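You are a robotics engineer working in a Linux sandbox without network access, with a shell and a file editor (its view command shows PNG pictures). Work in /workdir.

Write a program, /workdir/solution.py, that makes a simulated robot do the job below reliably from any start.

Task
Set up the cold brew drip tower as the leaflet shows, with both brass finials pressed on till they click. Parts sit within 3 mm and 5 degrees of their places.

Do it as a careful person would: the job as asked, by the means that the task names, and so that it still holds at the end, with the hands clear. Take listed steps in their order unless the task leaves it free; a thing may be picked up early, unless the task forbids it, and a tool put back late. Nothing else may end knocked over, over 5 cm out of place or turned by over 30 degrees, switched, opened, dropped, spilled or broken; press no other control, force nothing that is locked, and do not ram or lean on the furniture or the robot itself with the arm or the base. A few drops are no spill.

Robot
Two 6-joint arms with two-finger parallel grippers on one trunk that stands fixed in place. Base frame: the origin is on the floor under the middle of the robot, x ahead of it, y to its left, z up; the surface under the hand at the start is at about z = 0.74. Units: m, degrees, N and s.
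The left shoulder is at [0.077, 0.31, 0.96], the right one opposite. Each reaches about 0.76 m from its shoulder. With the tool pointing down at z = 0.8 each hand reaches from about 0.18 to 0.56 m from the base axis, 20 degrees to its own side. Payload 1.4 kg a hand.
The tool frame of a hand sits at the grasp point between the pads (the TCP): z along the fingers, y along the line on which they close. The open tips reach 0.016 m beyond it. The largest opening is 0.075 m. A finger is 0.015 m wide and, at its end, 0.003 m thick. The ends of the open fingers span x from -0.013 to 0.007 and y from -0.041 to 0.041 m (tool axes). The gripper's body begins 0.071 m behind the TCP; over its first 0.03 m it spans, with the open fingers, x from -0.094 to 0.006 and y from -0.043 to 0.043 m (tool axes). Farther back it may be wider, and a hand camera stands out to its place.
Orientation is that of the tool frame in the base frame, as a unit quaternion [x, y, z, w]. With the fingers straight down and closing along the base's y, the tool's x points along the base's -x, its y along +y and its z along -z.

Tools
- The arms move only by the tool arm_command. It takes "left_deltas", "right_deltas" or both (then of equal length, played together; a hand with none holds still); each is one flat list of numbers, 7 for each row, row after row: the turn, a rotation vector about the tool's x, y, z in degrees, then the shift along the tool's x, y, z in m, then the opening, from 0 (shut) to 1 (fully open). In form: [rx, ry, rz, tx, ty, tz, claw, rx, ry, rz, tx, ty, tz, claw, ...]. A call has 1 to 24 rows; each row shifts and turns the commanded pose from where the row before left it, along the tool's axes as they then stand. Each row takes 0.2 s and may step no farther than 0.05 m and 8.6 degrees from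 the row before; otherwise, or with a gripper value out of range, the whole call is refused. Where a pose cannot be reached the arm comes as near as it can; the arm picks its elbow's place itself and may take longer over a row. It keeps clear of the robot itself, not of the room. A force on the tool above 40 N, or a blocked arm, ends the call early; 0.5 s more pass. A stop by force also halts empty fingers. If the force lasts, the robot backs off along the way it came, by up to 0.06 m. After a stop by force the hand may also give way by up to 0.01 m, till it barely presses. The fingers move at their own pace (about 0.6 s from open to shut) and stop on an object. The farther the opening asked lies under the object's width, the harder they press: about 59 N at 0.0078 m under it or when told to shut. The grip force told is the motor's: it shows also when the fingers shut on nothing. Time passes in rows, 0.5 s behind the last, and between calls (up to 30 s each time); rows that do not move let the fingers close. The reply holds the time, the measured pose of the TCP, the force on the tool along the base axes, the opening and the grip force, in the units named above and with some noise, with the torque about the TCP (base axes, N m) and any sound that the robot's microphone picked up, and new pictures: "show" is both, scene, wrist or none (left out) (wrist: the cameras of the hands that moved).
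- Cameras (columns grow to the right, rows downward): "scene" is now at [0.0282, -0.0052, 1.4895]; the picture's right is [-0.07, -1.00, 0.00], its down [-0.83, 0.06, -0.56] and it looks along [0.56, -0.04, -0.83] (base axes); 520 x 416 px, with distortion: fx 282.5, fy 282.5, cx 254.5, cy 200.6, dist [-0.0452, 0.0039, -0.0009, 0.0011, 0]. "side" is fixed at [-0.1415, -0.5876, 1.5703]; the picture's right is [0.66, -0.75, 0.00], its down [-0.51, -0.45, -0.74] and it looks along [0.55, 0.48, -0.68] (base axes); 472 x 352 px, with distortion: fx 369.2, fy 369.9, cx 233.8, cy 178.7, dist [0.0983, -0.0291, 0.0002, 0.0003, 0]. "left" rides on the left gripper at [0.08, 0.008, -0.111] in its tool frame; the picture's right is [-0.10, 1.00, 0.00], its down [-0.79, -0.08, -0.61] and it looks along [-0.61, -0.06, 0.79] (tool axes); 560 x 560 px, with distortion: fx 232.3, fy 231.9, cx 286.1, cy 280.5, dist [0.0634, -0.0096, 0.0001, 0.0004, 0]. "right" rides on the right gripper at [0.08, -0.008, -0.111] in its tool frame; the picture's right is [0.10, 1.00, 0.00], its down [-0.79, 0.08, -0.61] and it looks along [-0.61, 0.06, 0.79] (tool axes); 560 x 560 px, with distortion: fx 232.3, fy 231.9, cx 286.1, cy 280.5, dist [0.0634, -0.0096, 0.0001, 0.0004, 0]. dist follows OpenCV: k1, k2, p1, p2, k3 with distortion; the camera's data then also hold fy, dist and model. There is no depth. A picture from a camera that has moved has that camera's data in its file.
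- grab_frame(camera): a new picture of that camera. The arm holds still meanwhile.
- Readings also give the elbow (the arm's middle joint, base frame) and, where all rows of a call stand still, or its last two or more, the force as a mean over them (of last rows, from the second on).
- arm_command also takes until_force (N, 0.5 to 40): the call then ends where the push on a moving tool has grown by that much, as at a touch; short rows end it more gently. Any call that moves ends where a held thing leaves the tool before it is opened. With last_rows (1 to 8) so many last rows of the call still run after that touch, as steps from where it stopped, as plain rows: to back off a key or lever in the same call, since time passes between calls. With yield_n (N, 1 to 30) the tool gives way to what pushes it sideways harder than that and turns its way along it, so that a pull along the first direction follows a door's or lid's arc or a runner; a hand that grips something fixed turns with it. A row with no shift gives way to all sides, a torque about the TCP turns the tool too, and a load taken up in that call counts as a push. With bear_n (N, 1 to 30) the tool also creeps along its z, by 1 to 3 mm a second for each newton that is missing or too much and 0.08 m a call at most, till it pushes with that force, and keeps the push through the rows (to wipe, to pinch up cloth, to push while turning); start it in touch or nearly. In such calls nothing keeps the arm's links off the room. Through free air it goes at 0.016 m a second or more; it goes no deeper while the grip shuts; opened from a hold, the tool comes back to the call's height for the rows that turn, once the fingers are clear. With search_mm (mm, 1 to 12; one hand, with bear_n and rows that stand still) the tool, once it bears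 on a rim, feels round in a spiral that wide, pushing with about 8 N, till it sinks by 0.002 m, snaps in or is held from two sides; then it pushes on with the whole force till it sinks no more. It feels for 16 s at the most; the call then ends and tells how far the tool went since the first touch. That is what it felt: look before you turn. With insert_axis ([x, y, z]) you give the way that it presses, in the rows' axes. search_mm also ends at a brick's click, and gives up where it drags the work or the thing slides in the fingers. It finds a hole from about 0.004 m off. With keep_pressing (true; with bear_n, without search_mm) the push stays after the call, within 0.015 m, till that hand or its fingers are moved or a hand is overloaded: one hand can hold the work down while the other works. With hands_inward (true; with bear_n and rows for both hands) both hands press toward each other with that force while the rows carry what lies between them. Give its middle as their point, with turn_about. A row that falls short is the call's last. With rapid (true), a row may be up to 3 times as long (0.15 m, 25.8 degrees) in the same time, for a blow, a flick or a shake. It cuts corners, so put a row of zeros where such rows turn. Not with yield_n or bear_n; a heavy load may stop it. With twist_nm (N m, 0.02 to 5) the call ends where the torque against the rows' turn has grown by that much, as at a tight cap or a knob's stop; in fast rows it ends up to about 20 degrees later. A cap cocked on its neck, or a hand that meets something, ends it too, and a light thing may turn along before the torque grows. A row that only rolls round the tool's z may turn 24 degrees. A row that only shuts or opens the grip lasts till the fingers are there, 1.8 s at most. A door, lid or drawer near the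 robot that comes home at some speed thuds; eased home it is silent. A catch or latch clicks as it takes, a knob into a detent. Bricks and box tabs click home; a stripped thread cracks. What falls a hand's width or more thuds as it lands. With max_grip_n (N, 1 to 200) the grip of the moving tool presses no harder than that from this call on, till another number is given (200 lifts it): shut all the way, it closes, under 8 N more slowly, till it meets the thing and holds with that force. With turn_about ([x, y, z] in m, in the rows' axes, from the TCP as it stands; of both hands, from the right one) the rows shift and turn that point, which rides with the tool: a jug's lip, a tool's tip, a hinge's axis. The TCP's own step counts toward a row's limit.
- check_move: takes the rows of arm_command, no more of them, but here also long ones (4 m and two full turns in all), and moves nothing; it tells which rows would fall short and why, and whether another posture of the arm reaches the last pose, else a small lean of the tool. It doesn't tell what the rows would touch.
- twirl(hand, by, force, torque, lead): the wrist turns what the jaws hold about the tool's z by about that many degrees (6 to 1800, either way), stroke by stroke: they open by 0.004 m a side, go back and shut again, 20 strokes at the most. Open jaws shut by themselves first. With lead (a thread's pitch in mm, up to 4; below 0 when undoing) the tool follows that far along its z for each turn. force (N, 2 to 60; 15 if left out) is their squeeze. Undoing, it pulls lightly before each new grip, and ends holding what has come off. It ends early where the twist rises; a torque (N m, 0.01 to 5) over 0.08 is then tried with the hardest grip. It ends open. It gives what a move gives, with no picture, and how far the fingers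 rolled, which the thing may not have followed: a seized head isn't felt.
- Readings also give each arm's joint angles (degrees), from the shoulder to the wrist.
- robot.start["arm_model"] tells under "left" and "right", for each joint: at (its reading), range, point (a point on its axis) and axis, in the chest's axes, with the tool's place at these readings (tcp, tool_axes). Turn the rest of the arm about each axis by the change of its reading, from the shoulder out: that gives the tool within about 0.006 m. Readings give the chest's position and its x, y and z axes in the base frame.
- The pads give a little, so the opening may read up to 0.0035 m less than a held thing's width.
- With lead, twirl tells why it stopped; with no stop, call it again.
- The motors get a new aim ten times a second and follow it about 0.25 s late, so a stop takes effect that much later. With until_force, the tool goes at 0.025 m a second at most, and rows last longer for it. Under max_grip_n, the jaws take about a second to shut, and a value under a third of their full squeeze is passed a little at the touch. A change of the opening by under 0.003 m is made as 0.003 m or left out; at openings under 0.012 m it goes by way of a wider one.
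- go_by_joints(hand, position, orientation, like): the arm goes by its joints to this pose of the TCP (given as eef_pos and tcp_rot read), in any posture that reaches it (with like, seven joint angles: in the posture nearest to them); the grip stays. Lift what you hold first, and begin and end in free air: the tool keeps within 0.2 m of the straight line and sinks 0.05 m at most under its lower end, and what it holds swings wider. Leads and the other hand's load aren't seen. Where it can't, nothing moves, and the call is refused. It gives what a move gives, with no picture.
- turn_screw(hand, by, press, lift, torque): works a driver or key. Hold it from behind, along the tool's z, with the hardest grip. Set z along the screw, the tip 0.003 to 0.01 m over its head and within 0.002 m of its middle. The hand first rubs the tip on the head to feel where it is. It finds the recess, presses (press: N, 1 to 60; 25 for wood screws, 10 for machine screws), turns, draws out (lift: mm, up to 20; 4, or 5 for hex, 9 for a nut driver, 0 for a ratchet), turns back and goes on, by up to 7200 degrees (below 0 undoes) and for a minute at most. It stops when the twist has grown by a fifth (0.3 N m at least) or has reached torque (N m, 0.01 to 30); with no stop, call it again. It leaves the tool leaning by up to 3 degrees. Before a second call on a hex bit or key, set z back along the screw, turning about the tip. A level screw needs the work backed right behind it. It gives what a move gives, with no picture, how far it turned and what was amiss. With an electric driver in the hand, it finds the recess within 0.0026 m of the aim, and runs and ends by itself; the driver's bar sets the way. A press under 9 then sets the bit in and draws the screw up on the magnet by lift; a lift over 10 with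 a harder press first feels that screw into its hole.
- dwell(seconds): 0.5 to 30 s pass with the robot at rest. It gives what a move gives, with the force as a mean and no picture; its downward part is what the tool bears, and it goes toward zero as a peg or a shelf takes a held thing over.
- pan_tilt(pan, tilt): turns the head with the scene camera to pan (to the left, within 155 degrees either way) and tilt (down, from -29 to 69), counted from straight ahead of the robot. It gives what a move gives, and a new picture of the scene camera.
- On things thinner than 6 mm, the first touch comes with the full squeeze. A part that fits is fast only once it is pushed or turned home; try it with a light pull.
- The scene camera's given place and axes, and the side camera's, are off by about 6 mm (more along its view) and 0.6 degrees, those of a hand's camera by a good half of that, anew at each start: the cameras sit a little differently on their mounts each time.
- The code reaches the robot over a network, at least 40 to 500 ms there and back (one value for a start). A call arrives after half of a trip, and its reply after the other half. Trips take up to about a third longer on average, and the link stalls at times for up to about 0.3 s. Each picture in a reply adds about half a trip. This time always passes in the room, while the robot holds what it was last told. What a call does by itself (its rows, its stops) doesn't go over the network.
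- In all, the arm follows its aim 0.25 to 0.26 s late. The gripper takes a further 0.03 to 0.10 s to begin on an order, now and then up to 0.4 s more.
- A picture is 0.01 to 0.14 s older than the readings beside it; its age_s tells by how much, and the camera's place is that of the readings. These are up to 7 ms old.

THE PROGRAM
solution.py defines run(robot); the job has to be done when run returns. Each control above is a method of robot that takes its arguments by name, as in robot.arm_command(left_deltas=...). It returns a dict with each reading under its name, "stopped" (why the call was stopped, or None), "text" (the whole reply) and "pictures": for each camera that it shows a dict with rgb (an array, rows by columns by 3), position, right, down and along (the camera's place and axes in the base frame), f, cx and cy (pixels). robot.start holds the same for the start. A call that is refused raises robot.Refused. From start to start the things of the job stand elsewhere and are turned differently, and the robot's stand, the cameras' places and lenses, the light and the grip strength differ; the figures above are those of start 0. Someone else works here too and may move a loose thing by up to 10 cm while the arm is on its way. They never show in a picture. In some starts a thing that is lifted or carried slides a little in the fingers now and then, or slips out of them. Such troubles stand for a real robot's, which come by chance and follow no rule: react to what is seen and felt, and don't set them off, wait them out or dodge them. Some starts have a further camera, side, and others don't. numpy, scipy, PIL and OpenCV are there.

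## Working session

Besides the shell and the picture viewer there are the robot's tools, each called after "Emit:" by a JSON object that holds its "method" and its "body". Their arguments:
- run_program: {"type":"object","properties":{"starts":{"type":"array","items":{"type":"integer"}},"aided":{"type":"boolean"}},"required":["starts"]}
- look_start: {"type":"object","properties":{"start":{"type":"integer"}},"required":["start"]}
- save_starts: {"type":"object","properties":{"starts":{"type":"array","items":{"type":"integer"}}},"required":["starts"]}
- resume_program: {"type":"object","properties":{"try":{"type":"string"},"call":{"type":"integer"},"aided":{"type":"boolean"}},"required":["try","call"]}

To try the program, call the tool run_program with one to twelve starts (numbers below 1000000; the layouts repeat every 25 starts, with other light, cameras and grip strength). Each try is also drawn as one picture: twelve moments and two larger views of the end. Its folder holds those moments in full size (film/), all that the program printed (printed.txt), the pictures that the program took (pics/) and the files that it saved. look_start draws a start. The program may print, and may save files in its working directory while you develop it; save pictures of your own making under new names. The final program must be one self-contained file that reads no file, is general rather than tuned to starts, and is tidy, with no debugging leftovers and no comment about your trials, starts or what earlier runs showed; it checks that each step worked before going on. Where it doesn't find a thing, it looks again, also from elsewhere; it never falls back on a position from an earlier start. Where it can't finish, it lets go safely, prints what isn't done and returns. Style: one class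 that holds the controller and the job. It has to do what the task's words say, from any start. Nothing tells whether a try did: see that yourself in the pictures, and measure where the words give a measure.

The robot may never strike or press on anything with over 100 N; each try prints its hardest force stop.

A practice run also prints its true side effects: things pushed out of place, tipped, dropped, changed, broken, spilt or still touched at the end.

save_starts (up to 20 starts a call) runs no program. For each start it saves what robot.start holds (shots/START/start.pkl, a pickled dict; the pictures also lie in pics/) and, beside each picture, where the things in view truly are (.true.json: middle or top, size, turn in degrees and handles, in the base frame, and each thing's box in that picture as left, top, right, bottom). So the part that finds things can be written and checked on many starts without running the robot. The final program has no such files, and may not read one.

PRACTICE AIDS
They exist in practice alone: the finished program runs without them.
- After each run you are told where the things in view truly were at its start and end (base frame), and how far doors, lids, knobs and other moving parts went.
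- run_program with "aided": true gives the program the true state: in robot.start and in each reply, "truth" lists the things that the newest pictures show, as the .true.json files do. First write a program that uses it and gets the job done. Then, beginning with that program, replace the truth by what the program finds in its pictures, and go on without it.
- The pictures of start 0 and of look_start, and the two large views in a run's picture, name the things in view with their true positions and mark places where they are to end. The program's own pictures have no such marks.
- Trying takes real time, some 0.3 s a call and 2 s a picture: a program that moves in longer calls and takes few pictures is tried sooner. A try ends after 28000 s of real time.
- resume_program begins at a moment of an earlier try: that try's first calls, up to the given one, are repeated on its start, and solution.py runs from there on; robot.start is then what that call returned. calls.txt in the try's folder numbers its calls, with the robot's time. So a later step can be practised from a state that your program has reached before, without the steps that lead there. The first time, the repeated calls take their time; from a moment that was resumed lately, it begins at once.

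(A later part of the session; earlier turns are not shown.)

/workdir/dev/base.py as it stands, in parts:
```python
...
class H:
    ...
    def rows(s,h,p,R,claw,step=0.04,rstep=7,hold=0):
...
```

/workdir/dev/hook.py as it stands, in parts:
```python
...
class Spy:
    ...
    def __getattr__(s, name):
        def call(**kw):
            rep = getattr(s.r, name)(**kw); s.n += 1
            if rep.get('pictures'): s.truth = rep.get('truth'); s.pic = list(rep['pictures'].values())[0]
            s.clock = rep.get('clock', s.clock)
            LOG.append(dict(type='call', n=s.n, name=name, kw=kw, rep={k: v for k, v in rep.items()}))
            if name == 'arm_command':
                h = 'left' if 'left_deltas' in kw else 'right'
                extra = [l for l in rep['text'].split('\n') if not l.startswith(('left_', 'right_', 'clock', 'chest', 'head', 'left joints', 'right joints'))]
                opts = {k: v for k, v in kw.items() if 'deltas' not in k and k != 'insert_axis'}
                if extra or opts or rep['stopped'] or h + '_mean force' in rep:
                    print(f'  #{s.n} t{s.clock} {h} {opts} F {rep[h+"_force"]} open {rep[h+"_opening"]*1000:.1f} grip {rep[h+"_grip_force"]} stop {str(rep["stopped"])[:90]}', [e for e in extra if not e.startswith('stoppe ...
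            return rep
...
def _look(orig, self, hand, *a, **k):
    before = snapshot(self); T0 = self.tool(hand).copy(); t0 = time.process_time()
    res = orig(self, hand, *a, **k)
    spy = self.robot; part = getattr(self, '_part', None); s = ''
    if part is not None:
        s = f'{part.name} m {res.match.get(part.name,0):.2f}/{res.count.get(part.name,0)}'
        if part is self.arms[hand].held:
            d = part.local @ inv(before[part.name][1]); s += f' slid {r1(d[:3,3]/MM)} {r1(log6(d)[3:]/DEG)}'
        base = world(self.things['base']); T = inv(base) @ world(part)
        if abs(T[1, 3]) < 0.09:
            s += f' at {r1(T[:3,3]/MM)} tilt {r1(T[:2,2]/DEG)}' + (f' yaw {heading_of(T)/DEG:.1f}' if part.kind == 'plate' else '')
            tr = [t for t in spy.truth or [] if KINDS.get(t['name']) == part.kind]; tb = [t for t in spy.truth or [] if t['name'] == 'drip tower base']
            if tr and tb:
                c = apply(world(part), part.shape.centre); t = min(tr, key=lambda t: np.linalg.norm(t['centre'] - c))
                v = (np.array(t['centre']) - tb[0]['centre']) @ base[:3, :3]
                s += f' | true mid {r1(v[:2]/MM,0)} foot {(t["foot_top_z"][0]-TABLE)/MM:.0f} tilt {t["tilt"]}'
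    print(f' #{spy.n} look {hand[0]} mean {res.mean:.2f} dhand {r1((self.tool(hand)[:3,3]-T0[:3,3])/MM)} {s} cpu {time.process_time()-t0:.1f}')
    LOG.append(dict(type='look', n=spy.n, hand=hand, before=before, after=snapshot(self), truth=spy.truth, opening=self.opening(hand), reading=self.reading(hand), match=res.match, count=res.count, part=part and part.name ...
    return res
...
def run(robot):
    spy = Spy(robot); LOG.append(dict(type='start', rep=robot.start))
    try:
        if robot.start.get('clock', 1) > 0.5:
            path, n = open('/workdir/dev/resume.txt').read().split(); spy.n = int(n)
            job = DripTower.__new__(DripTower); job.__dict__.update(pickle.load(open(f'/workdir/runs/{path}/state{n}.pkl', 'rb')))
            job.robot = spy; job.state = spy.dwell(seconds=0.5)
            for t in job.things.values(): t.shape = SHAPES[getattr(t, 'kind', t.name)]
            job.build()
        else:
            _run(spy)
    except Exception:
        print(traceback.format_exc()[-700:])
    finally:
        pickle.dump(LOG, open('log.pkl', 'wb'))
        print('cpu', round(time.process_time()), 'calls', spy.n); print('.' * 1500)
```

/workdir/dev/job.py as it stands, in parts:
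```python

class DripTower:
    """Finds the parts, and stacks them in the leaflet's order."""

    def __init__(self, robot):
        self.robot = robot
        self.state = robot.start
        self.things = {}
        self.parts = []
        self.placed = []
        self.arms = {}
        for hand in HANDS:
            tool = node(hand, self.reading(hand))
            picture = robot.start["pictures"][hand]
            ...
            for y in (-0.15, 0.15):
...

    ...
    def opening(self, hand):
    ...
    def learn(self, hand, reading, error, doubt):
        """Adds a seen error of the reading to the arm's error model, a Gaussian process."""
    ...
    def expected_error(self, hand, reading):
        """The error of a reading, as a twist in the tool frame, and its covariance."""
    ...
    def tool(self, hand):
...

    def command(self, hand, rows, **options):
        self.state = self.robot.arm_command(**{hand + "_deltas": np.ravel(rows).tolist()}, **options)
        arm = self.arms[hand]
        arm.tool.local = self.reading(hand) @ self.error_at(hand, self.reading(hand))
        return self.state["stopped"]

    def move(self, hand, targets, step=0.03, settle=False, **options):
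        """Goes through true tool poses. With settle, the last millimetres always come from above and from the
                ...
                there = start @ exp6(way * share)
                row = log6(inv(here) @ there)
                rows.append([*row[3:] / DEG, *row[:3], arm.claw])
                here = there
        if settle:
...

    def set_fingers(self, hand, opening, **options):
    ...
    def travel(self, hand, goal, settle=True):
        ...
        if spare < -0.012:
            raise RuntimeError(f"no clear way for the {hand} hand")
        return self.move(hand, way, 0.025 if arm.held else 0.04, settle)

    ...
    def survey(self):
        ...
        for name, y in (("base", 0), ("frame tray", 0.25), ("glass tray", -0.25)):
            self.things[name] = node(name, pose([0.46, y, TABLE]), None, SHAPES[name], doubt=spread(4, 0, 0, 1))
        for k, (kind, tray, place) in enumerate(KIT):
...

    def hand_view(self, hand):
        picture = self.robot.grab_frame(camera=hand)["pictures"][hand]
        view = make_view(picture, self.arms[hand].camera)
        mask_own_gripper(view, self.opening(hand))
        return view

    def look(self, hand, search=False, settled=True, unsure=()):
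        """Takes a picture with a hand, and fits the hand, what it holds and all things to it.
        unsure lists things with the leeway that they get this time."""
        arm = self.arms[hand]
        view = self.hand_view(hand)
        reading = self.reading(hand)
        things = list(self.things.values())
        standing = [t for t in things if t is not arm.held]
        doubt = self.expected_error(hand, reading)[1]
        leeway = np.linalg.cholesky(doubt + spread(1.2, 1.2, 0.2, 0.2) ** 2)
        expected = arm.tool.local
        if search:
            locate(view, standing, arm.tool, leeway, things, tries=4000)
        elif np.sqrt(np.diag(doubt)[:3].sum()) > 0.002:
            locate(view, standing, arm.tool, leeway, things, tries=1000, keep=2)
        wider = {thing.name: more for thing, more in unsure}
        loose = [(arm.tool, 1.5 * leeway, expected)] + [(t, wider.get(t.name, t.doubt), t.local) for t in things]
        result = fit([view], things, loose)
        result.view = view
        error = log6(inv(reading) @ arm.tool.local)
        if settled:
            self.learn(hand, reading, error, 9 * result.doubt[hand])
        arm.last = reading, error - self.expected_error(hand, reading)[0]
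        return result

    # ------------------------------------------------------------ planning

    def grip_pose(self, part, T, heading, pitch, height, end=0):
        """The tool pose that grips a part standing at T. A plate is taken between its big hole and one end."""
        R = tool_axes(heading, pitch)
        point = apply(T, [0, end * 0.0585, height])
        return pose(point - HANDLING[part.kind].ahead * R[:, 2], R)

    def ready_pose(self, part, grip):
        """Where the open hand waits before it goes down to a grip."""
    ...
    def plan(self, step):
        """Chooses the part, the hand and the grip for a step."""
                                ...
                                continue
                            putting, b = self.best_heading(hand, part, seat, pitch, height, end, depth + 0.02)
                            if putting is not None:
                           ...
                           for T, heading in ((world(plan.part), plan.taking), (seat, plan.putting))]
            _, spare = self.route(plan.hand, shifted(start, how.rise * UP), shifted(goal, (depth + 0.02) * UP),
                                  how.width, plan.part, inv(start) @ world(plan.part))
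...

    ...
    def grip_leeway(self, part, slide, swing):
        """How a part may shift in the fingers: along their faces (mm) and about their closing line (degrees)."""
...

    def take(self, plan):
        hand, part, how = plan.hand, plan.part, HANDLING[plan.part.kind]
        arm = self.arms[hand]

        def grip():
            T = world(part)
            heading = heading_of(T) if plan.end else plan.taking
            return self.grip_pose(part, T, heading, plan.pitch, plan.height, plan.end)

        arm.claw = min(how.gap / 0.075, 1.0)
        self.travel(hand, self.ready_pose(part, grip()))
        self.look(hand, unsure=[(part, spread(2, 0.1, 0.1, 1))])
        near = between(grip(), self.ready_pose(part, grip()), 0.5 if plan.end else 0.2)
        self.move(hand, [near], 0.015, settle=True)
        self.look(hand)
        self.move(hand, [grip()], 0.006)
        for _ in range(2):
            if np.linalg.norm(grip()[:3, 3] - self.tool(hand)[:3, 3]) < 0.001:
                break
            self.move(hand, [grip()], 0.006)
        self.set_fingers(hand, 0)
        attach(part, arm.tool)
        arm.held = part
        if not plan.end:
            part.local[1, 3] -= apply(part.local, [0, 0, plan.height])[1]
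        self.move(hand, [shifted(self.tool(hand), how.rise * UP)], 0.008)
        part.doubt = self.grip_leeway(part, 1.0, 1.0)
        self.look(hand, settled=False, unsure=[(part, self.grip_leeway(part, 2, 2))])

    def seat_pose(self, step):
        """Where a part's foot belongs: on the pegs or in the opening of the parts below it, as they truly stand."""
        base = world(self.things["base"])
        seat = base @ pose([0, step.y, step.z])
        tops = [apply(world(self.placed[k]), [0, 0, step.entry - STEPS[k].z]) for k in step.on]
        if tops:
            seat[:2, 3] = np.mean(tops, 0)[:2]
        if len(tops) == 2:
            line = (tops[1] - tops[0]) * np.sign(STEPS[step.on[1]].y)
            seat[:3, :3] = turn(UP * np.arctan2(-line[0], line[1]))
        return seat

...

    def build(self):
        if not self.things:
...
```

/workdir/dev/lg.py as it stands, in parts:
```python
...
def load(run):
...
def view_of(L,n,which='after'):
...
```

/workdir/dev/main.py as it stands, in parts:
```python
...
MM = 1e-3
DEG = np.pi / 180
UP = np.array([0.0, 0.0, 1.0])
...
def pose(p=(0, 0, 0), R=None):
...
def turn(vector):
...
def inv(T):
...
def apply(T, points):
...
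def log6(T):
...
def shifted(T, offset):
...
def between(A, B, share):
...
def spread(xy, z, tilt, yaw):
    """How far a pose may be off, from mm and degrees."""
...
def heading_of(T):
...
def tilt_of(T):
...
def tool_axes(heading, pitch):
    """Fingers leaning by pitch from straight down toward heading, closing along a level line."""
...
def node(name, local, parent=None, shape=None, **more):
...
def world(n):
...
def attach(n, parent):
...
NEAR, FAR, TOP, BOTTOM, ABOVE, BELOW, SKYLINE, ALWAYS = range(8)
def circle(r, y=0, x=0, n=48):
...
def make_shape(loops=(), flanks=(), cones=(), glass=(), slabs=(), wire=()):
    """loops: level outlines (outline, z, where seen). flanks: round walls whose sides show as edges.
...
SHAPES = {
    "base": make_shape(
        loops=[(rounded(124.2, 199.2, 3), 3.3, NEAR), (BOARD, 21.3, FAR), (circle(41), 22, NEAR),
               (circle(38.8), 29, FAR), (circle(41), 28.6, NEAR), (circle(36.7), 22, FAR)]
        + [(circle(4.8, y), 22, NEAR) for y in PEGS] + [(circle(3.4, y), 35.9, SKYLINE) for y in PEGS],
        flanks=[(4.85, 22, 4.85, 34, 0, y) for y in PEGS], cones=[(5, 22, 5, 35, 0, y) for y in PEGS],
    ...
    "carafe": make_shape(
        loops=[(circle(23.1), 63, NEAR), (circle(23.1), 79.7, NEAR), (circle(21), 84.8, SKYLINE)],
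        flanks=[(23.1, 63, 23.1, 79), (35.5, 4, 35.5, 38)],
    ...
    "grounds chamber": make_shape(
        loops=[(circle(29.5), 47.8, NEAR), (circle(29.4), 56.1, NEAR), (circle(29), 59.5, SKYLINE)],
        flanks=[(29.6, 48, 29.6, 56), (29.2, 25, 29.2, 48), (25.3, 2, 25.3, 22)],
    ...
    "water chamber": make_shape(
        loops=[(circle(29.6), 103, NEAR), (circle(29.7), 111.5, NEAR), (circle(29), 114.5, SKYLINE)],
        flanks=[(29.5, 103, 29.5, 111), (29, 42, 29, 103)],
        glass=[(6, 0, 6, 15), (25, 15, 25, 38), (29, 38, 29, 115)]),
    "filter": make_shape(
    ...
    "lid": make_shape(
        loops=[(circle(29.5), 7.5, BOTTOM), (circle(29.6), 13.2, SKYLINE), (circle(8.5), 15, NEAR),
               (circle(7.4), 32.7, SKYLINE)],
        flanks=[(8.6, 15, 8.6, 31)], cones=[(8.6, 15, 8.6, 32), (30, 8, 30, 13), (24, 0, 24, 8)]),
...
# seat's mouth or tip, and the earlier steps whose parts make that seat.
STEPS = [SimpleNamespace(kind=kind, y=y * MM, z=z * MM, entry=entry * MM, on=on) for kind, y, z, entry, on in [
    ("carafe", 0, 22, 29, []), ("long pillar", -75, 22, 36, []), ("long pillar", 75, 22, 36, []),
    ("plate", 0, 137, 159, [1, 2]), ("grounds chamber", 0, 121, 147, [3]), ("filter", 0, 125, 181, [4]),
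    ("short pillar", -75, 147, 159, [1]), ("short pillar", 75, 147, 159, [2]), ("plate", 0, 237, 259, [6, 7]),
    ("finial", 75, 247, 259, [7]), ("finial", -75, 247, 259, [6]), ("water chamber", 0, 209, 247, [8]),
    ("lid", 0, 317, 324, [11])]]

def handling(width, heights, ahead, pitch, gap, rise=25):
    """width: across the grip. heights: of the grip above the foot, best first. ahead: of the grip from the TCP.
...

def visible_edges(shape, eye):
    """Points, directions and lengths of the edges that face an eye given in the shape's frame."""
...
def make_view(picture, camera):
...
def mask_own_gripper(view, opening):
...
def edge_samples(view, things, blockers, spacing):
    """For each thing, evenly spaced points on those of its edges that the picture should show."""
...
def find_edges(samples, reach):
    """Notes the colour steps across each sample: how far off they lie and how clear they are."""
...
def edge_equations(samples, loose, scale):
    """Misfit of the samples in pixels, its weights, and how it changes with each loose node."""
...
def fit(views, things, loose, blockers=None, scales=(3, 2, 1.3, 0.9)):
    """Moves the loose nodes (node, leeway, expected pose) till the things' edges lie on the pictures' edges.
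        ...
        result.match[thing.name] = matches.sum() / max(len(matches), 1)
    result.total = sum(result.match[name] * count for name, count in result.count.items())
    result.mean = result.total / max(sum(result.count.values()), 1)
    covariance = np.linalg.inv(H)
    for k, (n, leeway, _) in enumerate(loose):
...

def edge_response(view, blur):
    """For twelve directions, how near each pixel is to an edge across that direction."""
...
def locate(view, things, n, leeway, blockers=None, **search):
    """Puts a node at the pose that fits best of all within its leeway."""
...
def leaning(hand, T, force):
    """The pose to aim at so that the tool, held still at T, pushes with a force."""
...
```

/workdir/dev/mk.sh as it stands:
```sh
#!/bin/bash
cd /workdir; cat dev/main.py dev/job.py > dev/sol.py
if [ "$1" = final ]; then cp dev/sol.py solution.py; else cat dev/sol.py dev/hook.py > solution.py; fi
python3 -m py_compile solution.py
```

View /workdir/v/a.png

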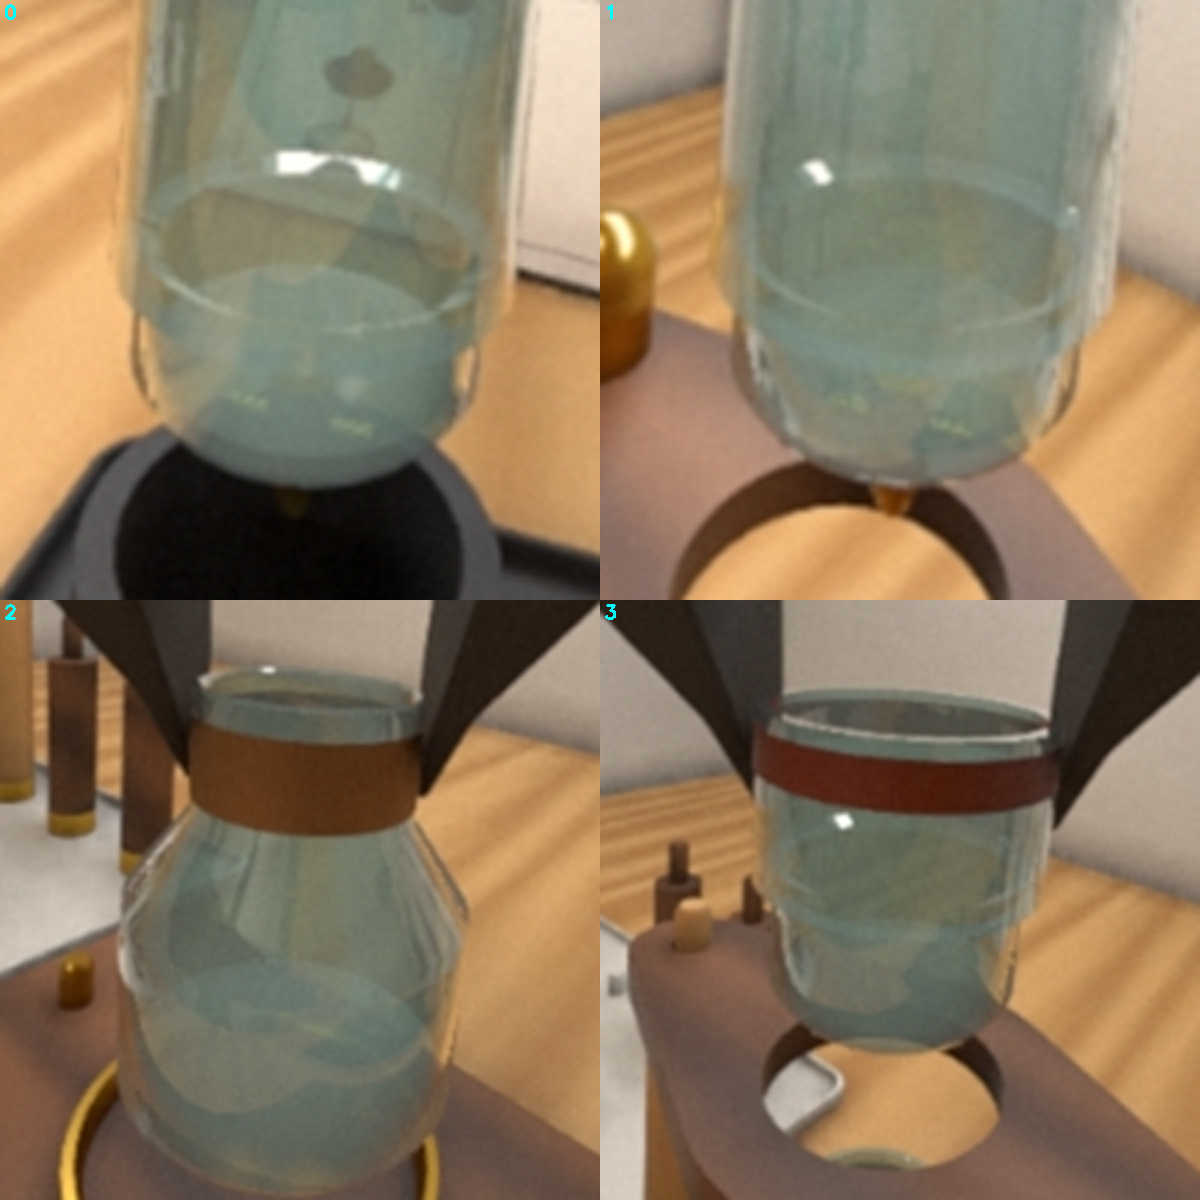

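```bash
cd /workdir; cat >> dev/lg.py <<'E'
def score(cases,shape,scale=0.6):
    tot=cnt=0
    for v,N,things,name in cases:
        p=N[name]; probe=node('probe',np.eye(4),p,shape)
        for s in edge_samples(v,[probe],[t for t in things if t is not p],1.5):
            find_edges(s,3); edge_equations(s,[],scale); tot+=s.match.sum(); cnt+=len(s.match)
    return tot/max(cnt,1)
E
python3 - <<'E'
import sys; sys.path.insert(0,'/workdir/dev')
from lg import *
np.set_printoptions(precision=2,suppress=True,linewidth=200)
Ls={r:load(r) for r in ('007','008','011')}
def case(r,n):
    v,N,things,l=view_of(Ls[r],n); N[l['part']].local=l['before'][l['part']][1]; return v,N,things,l['part']
for name,cs,rs,zs in [('water',[('011',289),('008',262)],np.arange(22,26.1,1),np.arange(10,24,1.)),('carafe',[('007',20),('008',20)],np.arange(32,36.6,1),np.arange(-3,5,.5)),('grounds',[('007',105),('008',100)],np.arange(22,26.1,1),np.arange(-3,5,.5)),('lid',[('011',336),('008',287)],np.arange(22,27,1),np.arange(-3,4,.5))]:
    cs=[case(*c) for c in cs]; print(name,'z',zs)
    for r in rs: print(r,np.array([score(cs,make_shape(loops=[(circle(r),z,NEAR)])) for z in zs]))
E
```

```text
water z [10. 11. 12. 13. 14. 15. 16. 17. 18. 19. 20. 21. 22. 23.]
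22.0 [0.06 0.05 0.05 0.05 0.07 0.07 0.08 0.1  0.1  0.6  0.14 0.06 0.08 0.32]
23.0 [0.04 0.04 0.05 0.04 0.05 0.03 0.07 0.04 0.07 0.1  0.65 0.19 0.09 0.1 ]
24.0 [0.04 0.04 0.05 0.05 0.06 0.06 0.03 0.05 0.03 0.06 0.08 0.57 0.2  0.15]
25.0 [0.04 0.06 0.05 0.06 0.06 0.07 0.05 0.05 0.04 0.03 0.04 0.12 0.42 0.24]
26.0 [0.06 0.06 0.04 0.07 0.05 0.03 0.05 0.05 0.05 0.06 0.03 0.03 0.17 0.26]
carafe z [-3.  -2.5 -2.  -1.5 -1.  -0.5  0.   0.5  1.   1.5  2.   2.5  3.   3.5  4.   4.5]
32.0 [0.1  0.13 0.16 0.19 0.22 0.3  0.4  0.36 0.24 0.18 0.18 0.22 0.19 0.09 0.05 0.05]
33.0 [0.07 0.07 0.08 0.09 0.1  0.13 0.16 0.23 0.3  0.27 0.19 0.18 0.21 0.29 0.3  0.21]
34.0 [0.05 0.05 0.06 0.07 0.09 0.1  0.12 0.14 0.17 0.24 0.32 0.27 0.13 0.1  0.14 0.21]
35.0 [0.   0.01 0.02 0.03 0.04 0.05 0.05 0.07 0.1  0.14 0.19 0.3  0.45 0.42 0.2  0.07]
36.0 [0.   0.   0.   0.   0.   0.   0.   0.01 0.01 0.01 0.01 0.02 0.05 0.12 0.35 0.54]
grounds z [-3.  -2.5 -2.  -1.5 -1.  -0.5  0.   0.5  1.   1.5  2.   2.5  3.   3.5  4.   4.5]
22.0 [0.03 0.03 0.03 0.05 0.08 0.17 0.36 0.34 0.13 0.04 0.03 0.08 0.19 0.14 0.05 0.05]
23.0 [0.02 0.03 0.02 0.04 0.04 0.04 0.07 0.17 0.33 0.26 0.14 0.09 0.08 0.16 0.22 0.11]
24.0 [0.   0.   0.01 0.02 0.03 0.05 0.07 0.1  0.16 0.27 0.29 0.16 0.08 0.08 0.13 0.24]
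25.0 [0.   0.   0.   0.   0.   0.   0.01 0.01 0.03 0.08 0.2  0.34 0.35 0.23 0.12 0.09]
26.0 [0.01 0.01 0.   0.   0.   0.   0.   0.   0.   0.01 0.02 0.07 0.15 0.21 0.21 0.2 ]
lid z [-3.  -2.5 -2.  -1.5 -1.  -0.5  0.   0.5  1.   1.5  2.   2.5  3.   3.5]
22 [0.08 0.1  0.17 0.49 0.74 0.24 0.02 0.02 0.03 0.02 0.05 0.1  0.15 0.18]
23 [0.04 0.05 0.05 0.12 0.49 0.85 0.3  0.03 0.02 0.02 0.03 0.03 0.08 0.15]
24 [0.03 0.04 0.04 0.02 0.03 0.36 0.84 0.41 0.13 0.07 0.04 0.04 0.04 0.07]
25 [0.05 0.02 0.05 0.04 0.02 0.02 0.29 0.71 0.38 0.18 0.13 0.08 0.08 0.07]
26 [0.11 0.04 0.03 0.05 0.05 0.02 0.02 0.27 0.59 0.31 0.15 0.14 0.12 0.1 ]
```

```bash
cd /workdir; python3 - <<'E'
m=open('dev/main.py').read()
m=m.replace("loops=[(circle(23.1), 63, NEAR), (circle(23.1), 79.7, NEAR), (circle(21), 84.8, SKYLINE)],","loops=[(circle(34.5), 2.6, NEAR), (circle(23.1), 63, NEAR), (circle(23.1), 79.7, NEAR),\n               (circle(21), 84.8, SKYLINE)],")
m=m.replace("loops=[(circle(29.5), 47.8, NEAR), (circle(29.4), 56.1, NEAR), (circle(29), 59.5, SKYLINE)],","loops=[(circle(24), 1.8, NEAR), (circle(29.5), 47.8, NEAR), (circle(29.4), 56.1, NEAR),\n               (circle(29), 59.5, SKYLINE)],")
m=m.replace('''loops=[(circle(29.6), 103, NEAR), (circle(29.7), 111.5, NEAR), (circle(29), 114.5, SKYLINE)],
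        flanks=[(29.5, 103, 29.5, 111), (29, 42, 29, 103)],
        glass=[(6, 0, 6, 15), (25, 15, 25, 38), (29, 38, 29, 115)]),''','''loops=[(circle(24), 21.1, NEAR), (circle(29.6), 103, NEAR), (circle(29.7), 111.5, NEAR),
               (circle(29), 114.5, SKYLINE)],
        flanks=[(29.5, 103, 29.5, 111), (29, 42, 29, 103), (25.2, 23, 25.2, 34)],
        glass=[(2, 0, 7, 20), (25, 20, 25, 38), (29, 38, 29, 115)]),''')
m=m.replace("loops=[(circle(29.5), 7.5, BOTTOM), (circle(29.6), 13.2, SKYLINE), (circle(8.5), 15, NEAR),\n               (circle(7.4), 32.7, SKYLINE)],","loops=[(circle(24), 0, BOTTOM), (circle(29.5), 7.5, BOTTOM), (circle(29.6), 13.2, SKYLINE),\n               (circle(8.5), 15, NEAR), (circle(7.4), 32.7, SKYLINE)],")
m=m.replace('("water chamber", 0, 209, 247, [8])','("water chamber", 0, 209, 228, [8])')
open('dev/main.py','w').write(m)

s=open('dev/job.py').read()
s=s.replace('''

class DripTower:''','''

class Trouble(Exception):
    """A step did not go as planned."""


class DripTower:''')
s=s.replace("raise RuntimeError","raise Trouble")
s=s.replace('''        self.state = self.robot.arm_command(**{hand + "_deltas": np.ravel(rows).tolist()}, **options)
        arm = self.arms[hand]
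''','''        self.state = self.robot.arm_command(**{hand + "_deltas": np.ravel(rows).tolist()}, **options)
        self.heard += self.state["text"].lower()
        arm = self.arms[hand]
''')
s=s.replace("        self.placed = []\n","        self.placed = []\n        self.heard = \"\"\n")
old=s[s.index("    def hand_view(self, hand):"):s.index("    # ------------------------------------------------------------ planning")]
new='''    def hand_view(self, hand):
        reply = self.robot.grab_frame(camera=hand)
        self.heard += reply["text"].lower()
        view = make_view(reply["pictures"][hand], self.arms[hand].camera)
        mask_own_gripper(view, self.opening(hand))
        return view

    def look(self, hand, search=False, settled=True, unsure=(), ignore=(), leeway=None):
        """Takes a picture with a hand, and fits the hand, what it holds and all things to it. unsure lists things
        with the leeway that they get this time; those under ignore only hide others."""
        arm = self.arms[hand]
        view = self.hand_view(hand)
        reading = self.reading(hand)
        blockers = list(self.things.values())
        things = [t for t in blockers if t.name not in ignore]
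        standing = [t for t in things if t is not arm.held]
        doubt = self.expected_error(hand, reading)[1]
        if leeway is None:
            leeway = np.linalg.cholesky(doubt + spread(1.2, 1.2, 0.2, 0.2) ** 2)
        wider = {thing.name: more for thing, more in unsure}
        before = [(n, n.local) for n in things + [arm.tool]]
        loose = [(t, wider.get(t.name, t.doubt), t.local if t.home is None else t.home) for t in things]
        loose.append((arm.tool, 1.5 * leeway, arm.tool.local))
        best = None
        for reach in (leeway, leeway + spread(3, 3, 0.7, 0.7)):
            for n, local in before:
                n.local = local
            if search or best is not None or np.sqrt(np.diag(doubt)[:3].sum()) > 0.002:
                locate(view, standing, arm.tool, reach, blockers, tries=4000 if search or best else 1000, keep=3)
            result = fit([view], things, loose, blockers)
            result.scene = mean_match(result, standing)
            result.poses = [n.local for n, _ in before]
            if best is None or result.scene > best.scene:
                best = result
            if best.scene > 0.65:
                break
        best.view, best.good = view, best.scene > 0.5
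        for (n, local), fitted in zip(before, best.poses):
            n.local = fitted if best.good and (n is arm.tool or self.shows(best, n)) else local
        if best.good:
            error = log6(inv(reading) @ arm.tool.local)
            if settled:
                self.learn(hand, reading, error, 9 * best.doubt[hand])
            arm.last = reading, error - self.expected_error(hand, reading)[0]
        return best

    def shows(self, seen, thing):
        return seen.count[thing.name] >= 6 and seen.match[thing.name] > 0.42

    def check(self, seen, *things):
        if not seen.good:
            raise Trouble("the table does not look as it did")
        for thing in things:
            if seen.count[thing.name] >= 6 and not self.shows(seen, thing):
                raise Trouble(f"the {thing.kind} is not where it should be")

    def check_grip(self, hand):
        part = self.arms[hand].held
        if abs(self.opening(hand) + 0.001 - HANDLING[part.kind].width) > 0.003:
            raise Trouble(f"the {part.kind} is not in the fingers")

'''
s=s.replace(old,new)
s=s.replace("None, SHAPES[name], doubt=spread(4, 0, 0, 1))","None, SHAPES[name], kind=name, home=None,\n                                     doubt=spread(4, 0, 0, 1))")
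s=s.replace("kind=kind,\n                        doubt=spread(0.5, 0.1, 0.1, 0.2))","kind=kind,\n                        home=pose(np.array(place) * MM), doubt=spread(0.7, 0.1, 0.1, 0.3))")
old=s[s.index("    def take(self, plan):"):s.index("    def build(self):")]
new='''    def take(self, plan):
        hand, part, how = plan.hand, plan.part, HANDLING[plan.part.kind]
        arm = self.arms[hand]

        def grip():
            T = world(part)
            heading = heading_of(T) if plan.end else plan.taking
            return self.grip_pose(part, T, heading, plan.pitch, plan.height, plan.end)

        arm.claw = min(how.gap / 0.075, 1.0)
        self.travel(hand, self.ready_pose(part, grip()))
        self.check(self.look(hand, unsure=[(part, spread(2, 0.1, 0.1, 1))]), part)
        part.home = None
        near = between(grip(), self.ready_pose(part, grip()), 0.5 if plan.end else 0.25)
        self.move(hand, [near], 0.015, settle=True)
        self.check(self.look(hand), part)
        self.move(hand, [grip()], 0.004)
        if np.linalg.norm(grip()[:3, 3] - self.tool(hand)[:3, 3]) > 0.002:
            self.move(hand, [grip()], 0.004)
        self.set_fingers(hand, 0)
        attach(part, arm.tool)
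        arm.held = part
        self.check_grip(hand)
        if not plan.end:
            part.local[1, 3] -= apply(part.local, [0, 0, plan.height])[1]
        self.move(hand, [shifted(self.tool(hand), how.rise * UP)], 0.008)
        self.check_grip(hand)
        part.doubt = self.grip_leeway(part, 1.0, 1.0)
        self.check(self.look(hand, settled=False, unsure=[(part, self.grip_leeway(part, 2, 1.5))]), part)

    def seat_pose(self, step):
        """Where a part's foot belongs: on the pegs or in the opening of the parts below it, as they truly stand."""
        base = world(self.things["base"])
        seat = base @ pose([0, step.y, step.z])
        tops = [apply(world(self.placed[k]), [0, 0, step.entry - STEPS[k].z]) for k in step.on]
        if tops:
            seat[:2, 3] = np.mean(tops, 0)[:2]
        if len(tops) == 2:
            line = (tops[1] - tops[0]) * np.sign(STEPS[step.on[1]].y)
            seat[:3, :3] = turn(UP * np.arctan2(-line[0], line[1]))
        return seat

    def put(self, plan, step):
        hand, part, how = plan.hand, plan.part, HANDLING[plan.part.kind]
        arm = self.arms[hand]
        base = self.things["base"]
        depth = step.entry - step.z
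        seat = node("seat", inv(world(base)) @ self.seat_pose(step), base)

        def over(height):
            T = world(seat)
            if not plan.end:
                T = pose(T[:3, 3], turn(UP * heading_of(pose(R=tool_axes(plan.putting, plan.pitch)) @ part.local)))
            return shifted(T, height * UP) @ inv(part.local)

        def watch(**options):
            self.check_grip(hand)
            self.check(self.look(hand, **options), part)
            return inv(world(seat)) @ world(part)

        self.travel(hand, over(how.hover + depth))
        watch()
        for _ in range(4):
            seat.local = inv(world(base)) @ self.seat_pose(step)
            self.move(hand, [over(depth + 0.005)], 0.008, settle=True)
            off = watch()
            if np.hypot(*off[:2, 3]) < 0.0009 and tilt_of(off) < 1.2 * DEG:
                break
        floor, stuck = 0.0025 * (part.kind == "finial"), 0
        while off[2, 3] > floor + 0.0012:
            height = off[2, 3]
            goal = depth - 0.004 if height > depth - 0.001 else max(height - 0.02, floor + 0.0004)
            self.move(hand, [over(goal)], 0.003, until_force=15)
            off = watch(settled=False)
            stuck = stuck + 1 if height - off[2, 3] < 0.3 * (height - goal) else 0
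            if stuck == 2 or np.hypot(*off[:2, 3]) > 0.004:
                if off[2, 3] < floor + 0.003:
                    break
                raise Trouble(f"the {part.kind} does not go onto its seat")
        if part.kind == "finial":
            self.press(hand, part, world(seat))
        self.set_fingers(hand, how.gap)
        arm.held = None
        attach(part, base)
        part.local = part.home = pose([0, step.y, step.z], turn(UP * heading_of(part.local) * (not plan.end)))
        part.doubt = spread(how.play, 0.15, 0.15, 0.3)
        self.placed.append(part)
        self.move(hand, [self.ready_pose(part, self.tool(hand))], 0.01)
        self.check(self.look(hand, settled=False), part)

    def press(self, hand, part, seat):
        """Pushes a held finial straight down, harder step by step, till it snaps. The arm is soft, so each joint
        is aimed ahead by what it will give, and the camera keeps the pillar from being pushed aside."""
        arm = self.arms[hand]
        swaying = [p.name for p, step in zip(self.placed, STEPS) if step.z > 0.14]
        gap = seat[:3, 3] - world(part)[:3, 3]
        true, aim, last = shifted(self.tool(hand), gap), self.reading(hand), arm.last
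        rest, drift = shifted(aim, gap), np.zeros(3)

        def push(force):
            nonlocal aim
            goal = leaning(hand, true, -force * UP) @ inv(true) @ shifted(rest, -drift)
            path = [between(aim, goal, share) for share in (0, 0.25, 0.5, 0.75, 1, 1, 1)]
            aim = goal
            return self.command(hand, [self.row(hand, a, b) for a, b in zip(path, path[1:])])

        self.heard = ""
        for force in range(6, 35, 4):
            if push(force):
                aim = self.reading(hand)
                break
            if "snap" in self.heard or "click" in self.heard:
                break
            arm.tool.local = true
            self.look(hand, settled=False, ignore=swaying, leeway=spread(1.5, 0.7, 0.8, 0.8))
            aside = np.r_[(world(part) - seat)[:2, 3], 0]
            if np.linalg.norm(aside) > 0.006:
                break
            drift += 0.6 * aside
        drift /= 2
        push(force / 2)
        drift[:] = 0
        arm.last = last
        push(0)
        if "snap" not in self.heard and "click" not in self.heard:
            raise Trouble("the finial did not click")

'''
s=s.replace(old,new)
s=s.replace('''                row = log6(inv(here) @ there)
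                rows.append([*row[3:] / DEG, *row[:3], arm.claw])
''','''                rows.append(self.row(hand, here, there))
''')
s=s.replace('''    def command(self, hand, rows, **options):''','''    def row(self, hand, here, there):
        twist = log6(inv(here) @ there)
        return [*twist[3:] / DEG, *twist[:3], self.arms[hand].claw]

    def command(self, hand, rows, **options):''')
s=s.replace("shifted(goal, (depth + 0.02) * UP)","shifted(goal, (depth + how.hover) * UP)").replace("end, depth + 0.02)","end, depth + how.hover)")
open('dev/job.py','w').write(s)

m=open('dev/main.py').read()
old=m[m.index("def handling("):m.index("def visible_edges")]
new='''def handling(width, heights, ahead, pitch, gap, play, rise=25, hover=18):
    """width: across the grip. heights: of the grip above the foot, best first. ahead: of the grip from the TCP.
    pitch: the best lean of the fingers (degrees). gap: opening to come by. play: of the part in its seat.
    rise: lift that frees it from its tray. hover: height over the seat's mouth at which it arrives."""
    return SimpleNamespace(width=width * MM, heights=np.array(heights) * MM, ahead=ahead * MM, pitch=pitch * DEG,
                           gap=gap * MM, play=play, rise=rise * MM, hover=hover * MM)


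HANDLING = {
    "carafe": handling(46, [74], 5, 40, 72, 0.8),
    "long pillar": handling(24, [70, 85], 0, 45, 46, 0.4),
    "short pillar": handling(24, [58, 70], 0, 45, 46, 0.6),
    "plate": handling(67, [5.5], 5, 30, 75, 0.6),
    "grounds chamber": handling(59, [50], 0, 40, 75, 0.9),
    "filter": handling(14, [71], 7, 40, 36, 1.2),
    "finial": handling(22, [13], 7, 45, 44, 0.7),
    "water chamber": handling(59, [100], 0, 50, 75, 1.0, rise=50, hover=30),
    "lid": handling(17, [26.5], 7, 40, 40, 1.2),
}


'''
m=m.replace(old,new)
m=m.replace('''    result.total = sum(result.match[name] * count for name, count in result.count.items())
    result.mean = result.total / max(sum(result.count.values()), 1)
''','''    result.total = sum(result.match[name] * count for name, count in result.count.items())
    result.mean = mean_match(result, things)
''')
m=m.replace('''def edge_response(view, blur):''','''def mean_match(result, things):
    counts = [result.count[thing.name] for thing in things]
    return np.dot(counts, [result.match[thing.name] for thing in things]) / max(sum(counts), 1)


def edge_response(view, blur):''')
open('dev/main.py','w').write(m)

h=open('dev/hook.py').read()
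h=h.replace("mean {res.mean:.2f}","scene {res.scene:.2f}")
h=h.replace('''    except Exception:
        print(traceback.format_exc()[-700:])
''','''        print('DONE')
    except Exception as e:
        print('TROUBLE', e if isinstance(e, Trouble) else traceback.format_exc()[-700:])
        spy.dwell(seconds=2); spy.grab_frame(camera='scene')
''')
h=h.replace("print('.' * 1500)","print(' ' * 2500)")
h=h.replace("if rep.get('pictures'): s.truth = rep.get('truth');","if rep.get('pictures'): s.truth = rep.get('truth');")
open('dev/hook.py','w').write(h)
E
dev/mk.sh
```

```text
(no output)
```

Emit:
{"method": "run_program", "body": {"starts": [0,1,2,3,22], "aided": true}}

```text
start 0: the program ran to its end; ended at 235 s after 134 calls; force stops 0; side effects: dt filter is still touched; picture: runs/012_start0/film.png
truly, at the start (base frame, m): drip tower base middle [0.432, -0.017, 0.758], turned -90.0 degrees; long pillar middle [0.562, 0.321, 0.812], turned -92.0 degrees; long pillar middle [0.56, 0.261, 0.812], turned -92.0 degrees; holder plate middle [0.349, 0.24, 0.761], turned -92.0 degrees; short pillar middle [0.557, 0.201, 0.8], turned -92.0 degrees; short pillar middle [0.555, 0.141, 0.8], turned -92.0 degrees; holder plate middle [0.464, 0.235, 0.761], turned -92.0 degrees; small carafe middle [0.513, -0.346, 0.786], turned -94.0 degrees; grounds chamber middle [0.427, -0.215, 0.774], turned -94.0 degrees; stem filter middle [0.421, -0.3, 0.783], turned -94.0 degrees; water chamber middle [0.522, -0.227, 0.803], turned -94.0 degrees; chamber lid middle [0.416, -0.383, 0.76], turned -94.0 degrees; brass finial middle [0.35, -0.25, 0.758], turned -94.0 degrees; brass finial middle [0.344, -0.33, 0.758], turned -94.0 degrees; tower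 glass tray middle [0.442, -0.296, 0.762], turned -94.0 degrees; tower frame tray middle [0.444, 0.236, 0.748], turned -92.0 degrees
truly, at the end (base frame, m): drip tower base middle [0.432, -0.018, 0.758], turned -90.0 degrees; long pillar middle [0.434, 0.068, 0.832], turned -90.0 degrees; long pillar middle [0.436, -0.085, 0.831], turned -120.0 degrees; holder plate middle [0.349, 0.24, 0.761], turned -92.0 degrees; short pillar middle [0.557, 0.201, 0.8], turned -92.0 degrees; short pillar middle [0.555, 0.141, 0.8], turned -92.0 degrees; holder plate middle [0.442, 0.003, 0.893], turned -85.0 degrees; small carafe middle [0.433, -0.017, 0.804], turned -50.0 degrees; grounds chamber middle [0.442, 0.013, 0.915], turned -175.0 degrees; stem filter middle [0.431, -0.026, 0.976], turned -57.0 degrees; water chamber middle [0.522, -0.227, 0.803], turned -94.0 degrees; chamber lid middle [0.416, -0.383, 0.76], turned -94.0 degrees; brass finial middle [0.35, -0.25, 0.758], turned -94.0 degrees; brass finial middle [0.344, -0.33, 0.758], turned -94.0 degrees; tower frame tray middle [0.444, 0.236, 0.748], turned -92.0 degrees; tower glass tray middle [0.442, -0.296, 0.762], turned -94.0 degrees

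start 1: the program ran to its end; ended at 347 s after 202 calls; force stops 0; side effects: dt shelf is still touched; picture: runs/012_start1/film.png
truly, at the start (base frame, m): drip tower base middle [0.477, -0.085, 0.758], turned -81.0 degrees; long pillar middle [0.559, 0.266, 0.812], turned -95.0 degrees; long pillar middle [0.554, 0.206, 0.812], turned -95.0 degrees; holder plate middle [0.342, 0.196, 0.761], turned -95.0 degrees; short pillar middle [0.548, 0.146, 0.8], turned -95.0 degrees; short pillar middle [0.543, 0.087, 0.8], turned -95.0 degrees; holder plate middle [0.456, 0.185, 0.761], turned -95.0 degrees; small carafe middle [0.545, -0.388, 0.786], turned -90.0 degrees; grounds chamber middle [0.451, -0.262, 0.774], turned -90.0 degrees; stem filter middle [0.45, -0.347, 0.783], turned -90.0 degrees; water chamber middle [0.546, -0.268, 0.803], turned -90.0 degrees; chamber lid middle [0.45, -0.43, 0.76], turned -90.0 degrees; brass finial middle [0.376, -0.301, 0.758], turned -90.0 degrees; brass finial middle [0.375, -0.381, 0.758], turned -90.0 degrees; tower glass tray middle [0.47, -0.342, 0.762], turned -90.0 degrees; tower frame tray middle [0.437, 0.187, 0.748], turned -95.0 degrees
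truly, at the end (base frame, m): drip tower base middle [0.477, -0.085, 0.758], turned -81.0 degrees; long pillar middle [0.488, -0.159, 0.831], turned -139.0 degrees; long pillar middle [0.465, -0.011, 0.831], turned -122.0 degrees; holder plate middle [0.343, 0.195, 0.783], turned -95.0 degrees; short pillar middle [0.488, -0.159, 0.943], turned -114.0 degrees; short pillar middle [0.465, -0.011, 0.943], turned -109.0 degrees; holder plate middle [0.477, -0.085, 0.882], turned -81.0 degrees; small carafe middle [0.478, -0.085, 0.804], turned -53.0 degrees; grounds chamber middle [0.478, -0.085, 0.891], turned -69.0 degrees; stem filter middle [0.477, -0.085, 0.905], turned -57.0 degrees; water chamber middle [0.546, -0.268, 0.803], turned -90.0 degrees; chamber lid middle [0.45, -0.43, 0.76], turned -90.0 degrees; brass finial middle [0.376, -0.301, 0.758], turned -90.0 degrees; brass finial middle [0.375, -0.381, 0.758], turned -90.0 degrees; tower frame tray middle [0.437, 0.187, 0.748], turned -95.0 degrees; tower glass tray middle [0.47, -0.342, 0.762], turned -90.0 degrees

start 2: the program ran to its end; ended at 561 s after 309 calls; force stops 0; side effects: dt jar is still touched; picture: runs/012_start2/film.png
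truly, at the start (base frame, m): drip tower base middle [0.523, 0.03, 0.758], turned -88.0 degrees; long pillar middle [0.622, 0.367, 0.812], turned -90.0 degrees; long pillar middle [0.622, 0.307, 0.812], turned -90.0 degrees; holder plate middle [0.412, 0.278, 0.761], turned -90.0 degrees; short pillar middle [0.622, 0.247, 0.8], turned -90.0 degrees; short pillar middle [0.621, 0.187, 0.8], turned -90.0 degrees; holder plate middle [0.527, 0.278, 0.761], turned -90.0 degrees; small carafe middle [0.575, -0.285, 0.786], turned -90.0 degrees; grounds chamber middle [0.48, -0.16, 0.774], turned -90.0 degrees; stem filter middle [0.48, -0.245, 0.783], turned -90.0 degrees; water chamber middle [0.575, -0.165, 0.803], turned -90.0 degrees; chamber lid middle [0.48, -0.328, 0.76], turned -90.0 degrees; brass finial middle [0.405, -0.2, 0.758], turned -90.0 degrees; brass finial middle [0.405, -0.28, 0.758], turned -90.0 degrees; tower glass tray middle [0.5, -0.24, 0.762], turned -90.0 degrees; tower frame tray middle [0.507, 0.278, 0.748], turned -90.0 degrees
truly, at the end (base frame, m): drip tower base middle [0.523, 0.03, 0.758], turned -88.0 degrees; long pillar middle [0.524, 0.106, 0.831], turned -117.0 degrees; long pillar middle [0.527, -0.044, 0.831], turned -127.0 degrees; holder plate middle [0.532, 0.033, 0.982], turned -89.0 degrees; short pillar middle [0.532, -0.043, 0.944], turned -118.0 degrees; short pillar middle [0.529, 0.107, 0.943], turned -102.0 degrees; holder plate middle [0.527, 0.033, 0.883], turned -89.0 degrees; small carafe middle [0.524, 0.03, 0.804], turned -57.0 degrees; grounds chamber middle [0.528, 0.033, 0.892], turned -73.0 degrees; stem filter middle [0.528, 0.033, 0.905], turned -63.0 degrees; water chamber middle [0.531, 0.033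, 1.021], turned -69.0 degrees; chamber lid middle [0.479, -0.328, 0.76], turned -90.0 degrees; brass finial middle [0.531, 0.107, 1.002], turned -64.0 degrees; brass finial middle [0.534, -0.043, 1.002], turned -65.0 degrees; tower frame tray middle [0.507, 0.278, 0.748], turned -90.0 degrees; tower glass tray middle [0.499, -0.24, 0.762], turned -90.0 degrees

start 3: the program ran to its end; ended at 216 s after 127 calls; force stops 0; side effects: none; picture: runs/012_start3/film.png
truly, at the start (base frame, m): drip tower base middle [0.468, -0.078, 0.758], turned -89.0 degrees; long pillar middle [0.548, 0.275, 0.812], turned -89.0 degrees; long pillar middle [0.549, 0.215, 0.812], turned -89.0 degrees; holder plate middle [0.34, 0.181, 0.761], turned -89.0 degrees; short pillar middle [0.55, 0.155, 0.8], turned -89.0 degrees; short pillar middle [0.552, 0.095, 0.8], turned -89.0 degrees; holder plate middle [0.455, 0.183, 0.761], turned -89.0 degrees; small carafe middle [0.546, -0.377, 0.786], turned -83.0 degrees; grounds chamber middle [0.438, -0.264, 0.774], turned -83.0 degrees; stem filter middle [0.447, -0.348, 0.783], turned -83.0 degrees; water chamber middle [0.533, -0.258, 0.803], turned -83.0 degrees; chamber lid middle [0.457, -0.431, 0.76], turned -83.0 degrees; brass finial middle [0.368, -0.312, 0.758], turned -83.0 degrees; brass finial middle [0.377, -0.392, 0.758], turned -83.0 degrees; tower glass tray middle [0.467, -0.341, 0.762], turned -83.0 degrees; tower frame tray middle [0.435, 0.183, 0.748], turned -89.0 degrees
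truly, at the end (base frame, m): drip tower base middle [0.468, -0.078, 0.758], turned -89.0 degrees; long pillar middle [0.469, -0.153, 0.83], turned -119.0 degrees; long pillar middle [0.466, -0.003, 0.83], turned -89.0 degrees; holder plate middle [0.34, 0.181, 0.761], turned -89.0 degrees; short pillar middle [0.55, 0.155, 0.8], turned -89.0 degrees; short pillar middle [0.551, 0.095, 0.8], turned -89.0 degrees; holder plate middle [0.467, -0.078, 0.882], turned -89.0 degrees; small carafe middle [0.468, -0.077, 0.804], turned -46.0 degrees; grounds chamber middle [0.475, -0.075, 0.906], turned -66.0 degrees; stem filter middle [0.447, -0.348, 0.783], turned -83.0 degrees; water chamber middle [0.533, -0.258, 0.803], turned -83.0 degrees; chamber lid middle [0.457, -0.431, 0.76], turned -83.0 degrees; brass finial middle [0.368, -0.312, 0.758], turned -83.0 degrees; brass finial middle [0.377, -0.392, 0.758], turned -83.0 degrees; tower glass tray middle [0.467, -0.341, 0.762], turned -83.0 degrees; tower frame tray middle [0.435, 0.183, 0.748], turned -89.0 degrees

start 22: the program ran to its end; ended at 536 s after 321 calls; force stops 0; side effects: none; picture: runs/012_start22/film.png
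truly, at the start (base frame, m): drip tower base middle [0.473, -0.018, 0.758], turned -92.0 degrees; long pillar middle [0.565, 0.32, 0.812], turned -90.0 degrees; long pillar middle [0.565, 0.26, 0.812], turned -90.0 degrees; holder plate middle [0.355, 0.23, 0.761], turned -90.0 degrees; short pillar middle [0.565, 0.2, 0.8], turned -90.0 degrees; short pillar middle [0.565, 0.14, 0.8], turned -90.0 degrees; holder plate middle [0.47, 0.23, 0.761], turned -90.0 degrees; small carafe middle [0.543, -0.335, 0.786], turned -90.0 degrees; grounds chamber middle [0.449, -0.21, 0.774], turned -90.0 degrees; stem filter middle [0.449, -0.295, 0.783], turned -90.0 degrees; water chamber middle [0.544, -0.215, 0.803], turned -90.0 degrees; chamber lid middle [0.448, -0.378, 0.76], turned -90.0 degrees; brass finial middle [0.374, -0.249, 0.758], turned -90.0 degrees; brass finial middle [0.373, -0.329, 0.758], turned -90.0 degrees; tower glass tray middle [0.469, -0.29, 0.762], turned -90.0 degrees; tower frame tray middle [0.45, 0.23, 0.748], turned -90.0 degrees
truly, at the end (base frame, m): drip tower base middle [0.473, -0.018, 0.758], turned -92.0 degrees; long pillar middle [0.47, -0.093, 0.83], turned -136.0 degrees; long pillar middle [0.476, 0.057, 0.83], turned -116.0 degrees; holder plate middle [0.473, -0.018, 0.982], turned -92.0 degrees; short pillar middle [0.47, -0.093, 0.943], turned -124.0 degrees; short pillar middle [0.475, 0.057, 0.943], turned -102.0 degrees; holder plate middle [0.473, -0.018, 0.882], turned -92.0 degrees; small carafe middle [0.473, -0.017, 0.804], turned -52.0 degrees; grounds chamber middle [0.473, -0.017, 0.891], turned -69.0 degrees; stem filter middle [0.473, -0.016, 0.904], turned -57.0 degrees; water chamber middle [0.473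, -0.017, 1.006], turned -66.0 degrees; chamber lid middle [0.472, -0.017, 1.072], turned -45.0 degrees; brass finial middle [0.47, -0.093, 1.002], turned -74.0 degrees; brass finial middle [0.475, 0.057, 1.002], turned -45.0 degrees; tower glass tray middle [0.468, -0.29, 0.762], turned -90.0 degrees; tower frame tray middle [0.45, 0.23, 0.748], turned -90.0 degrees
```

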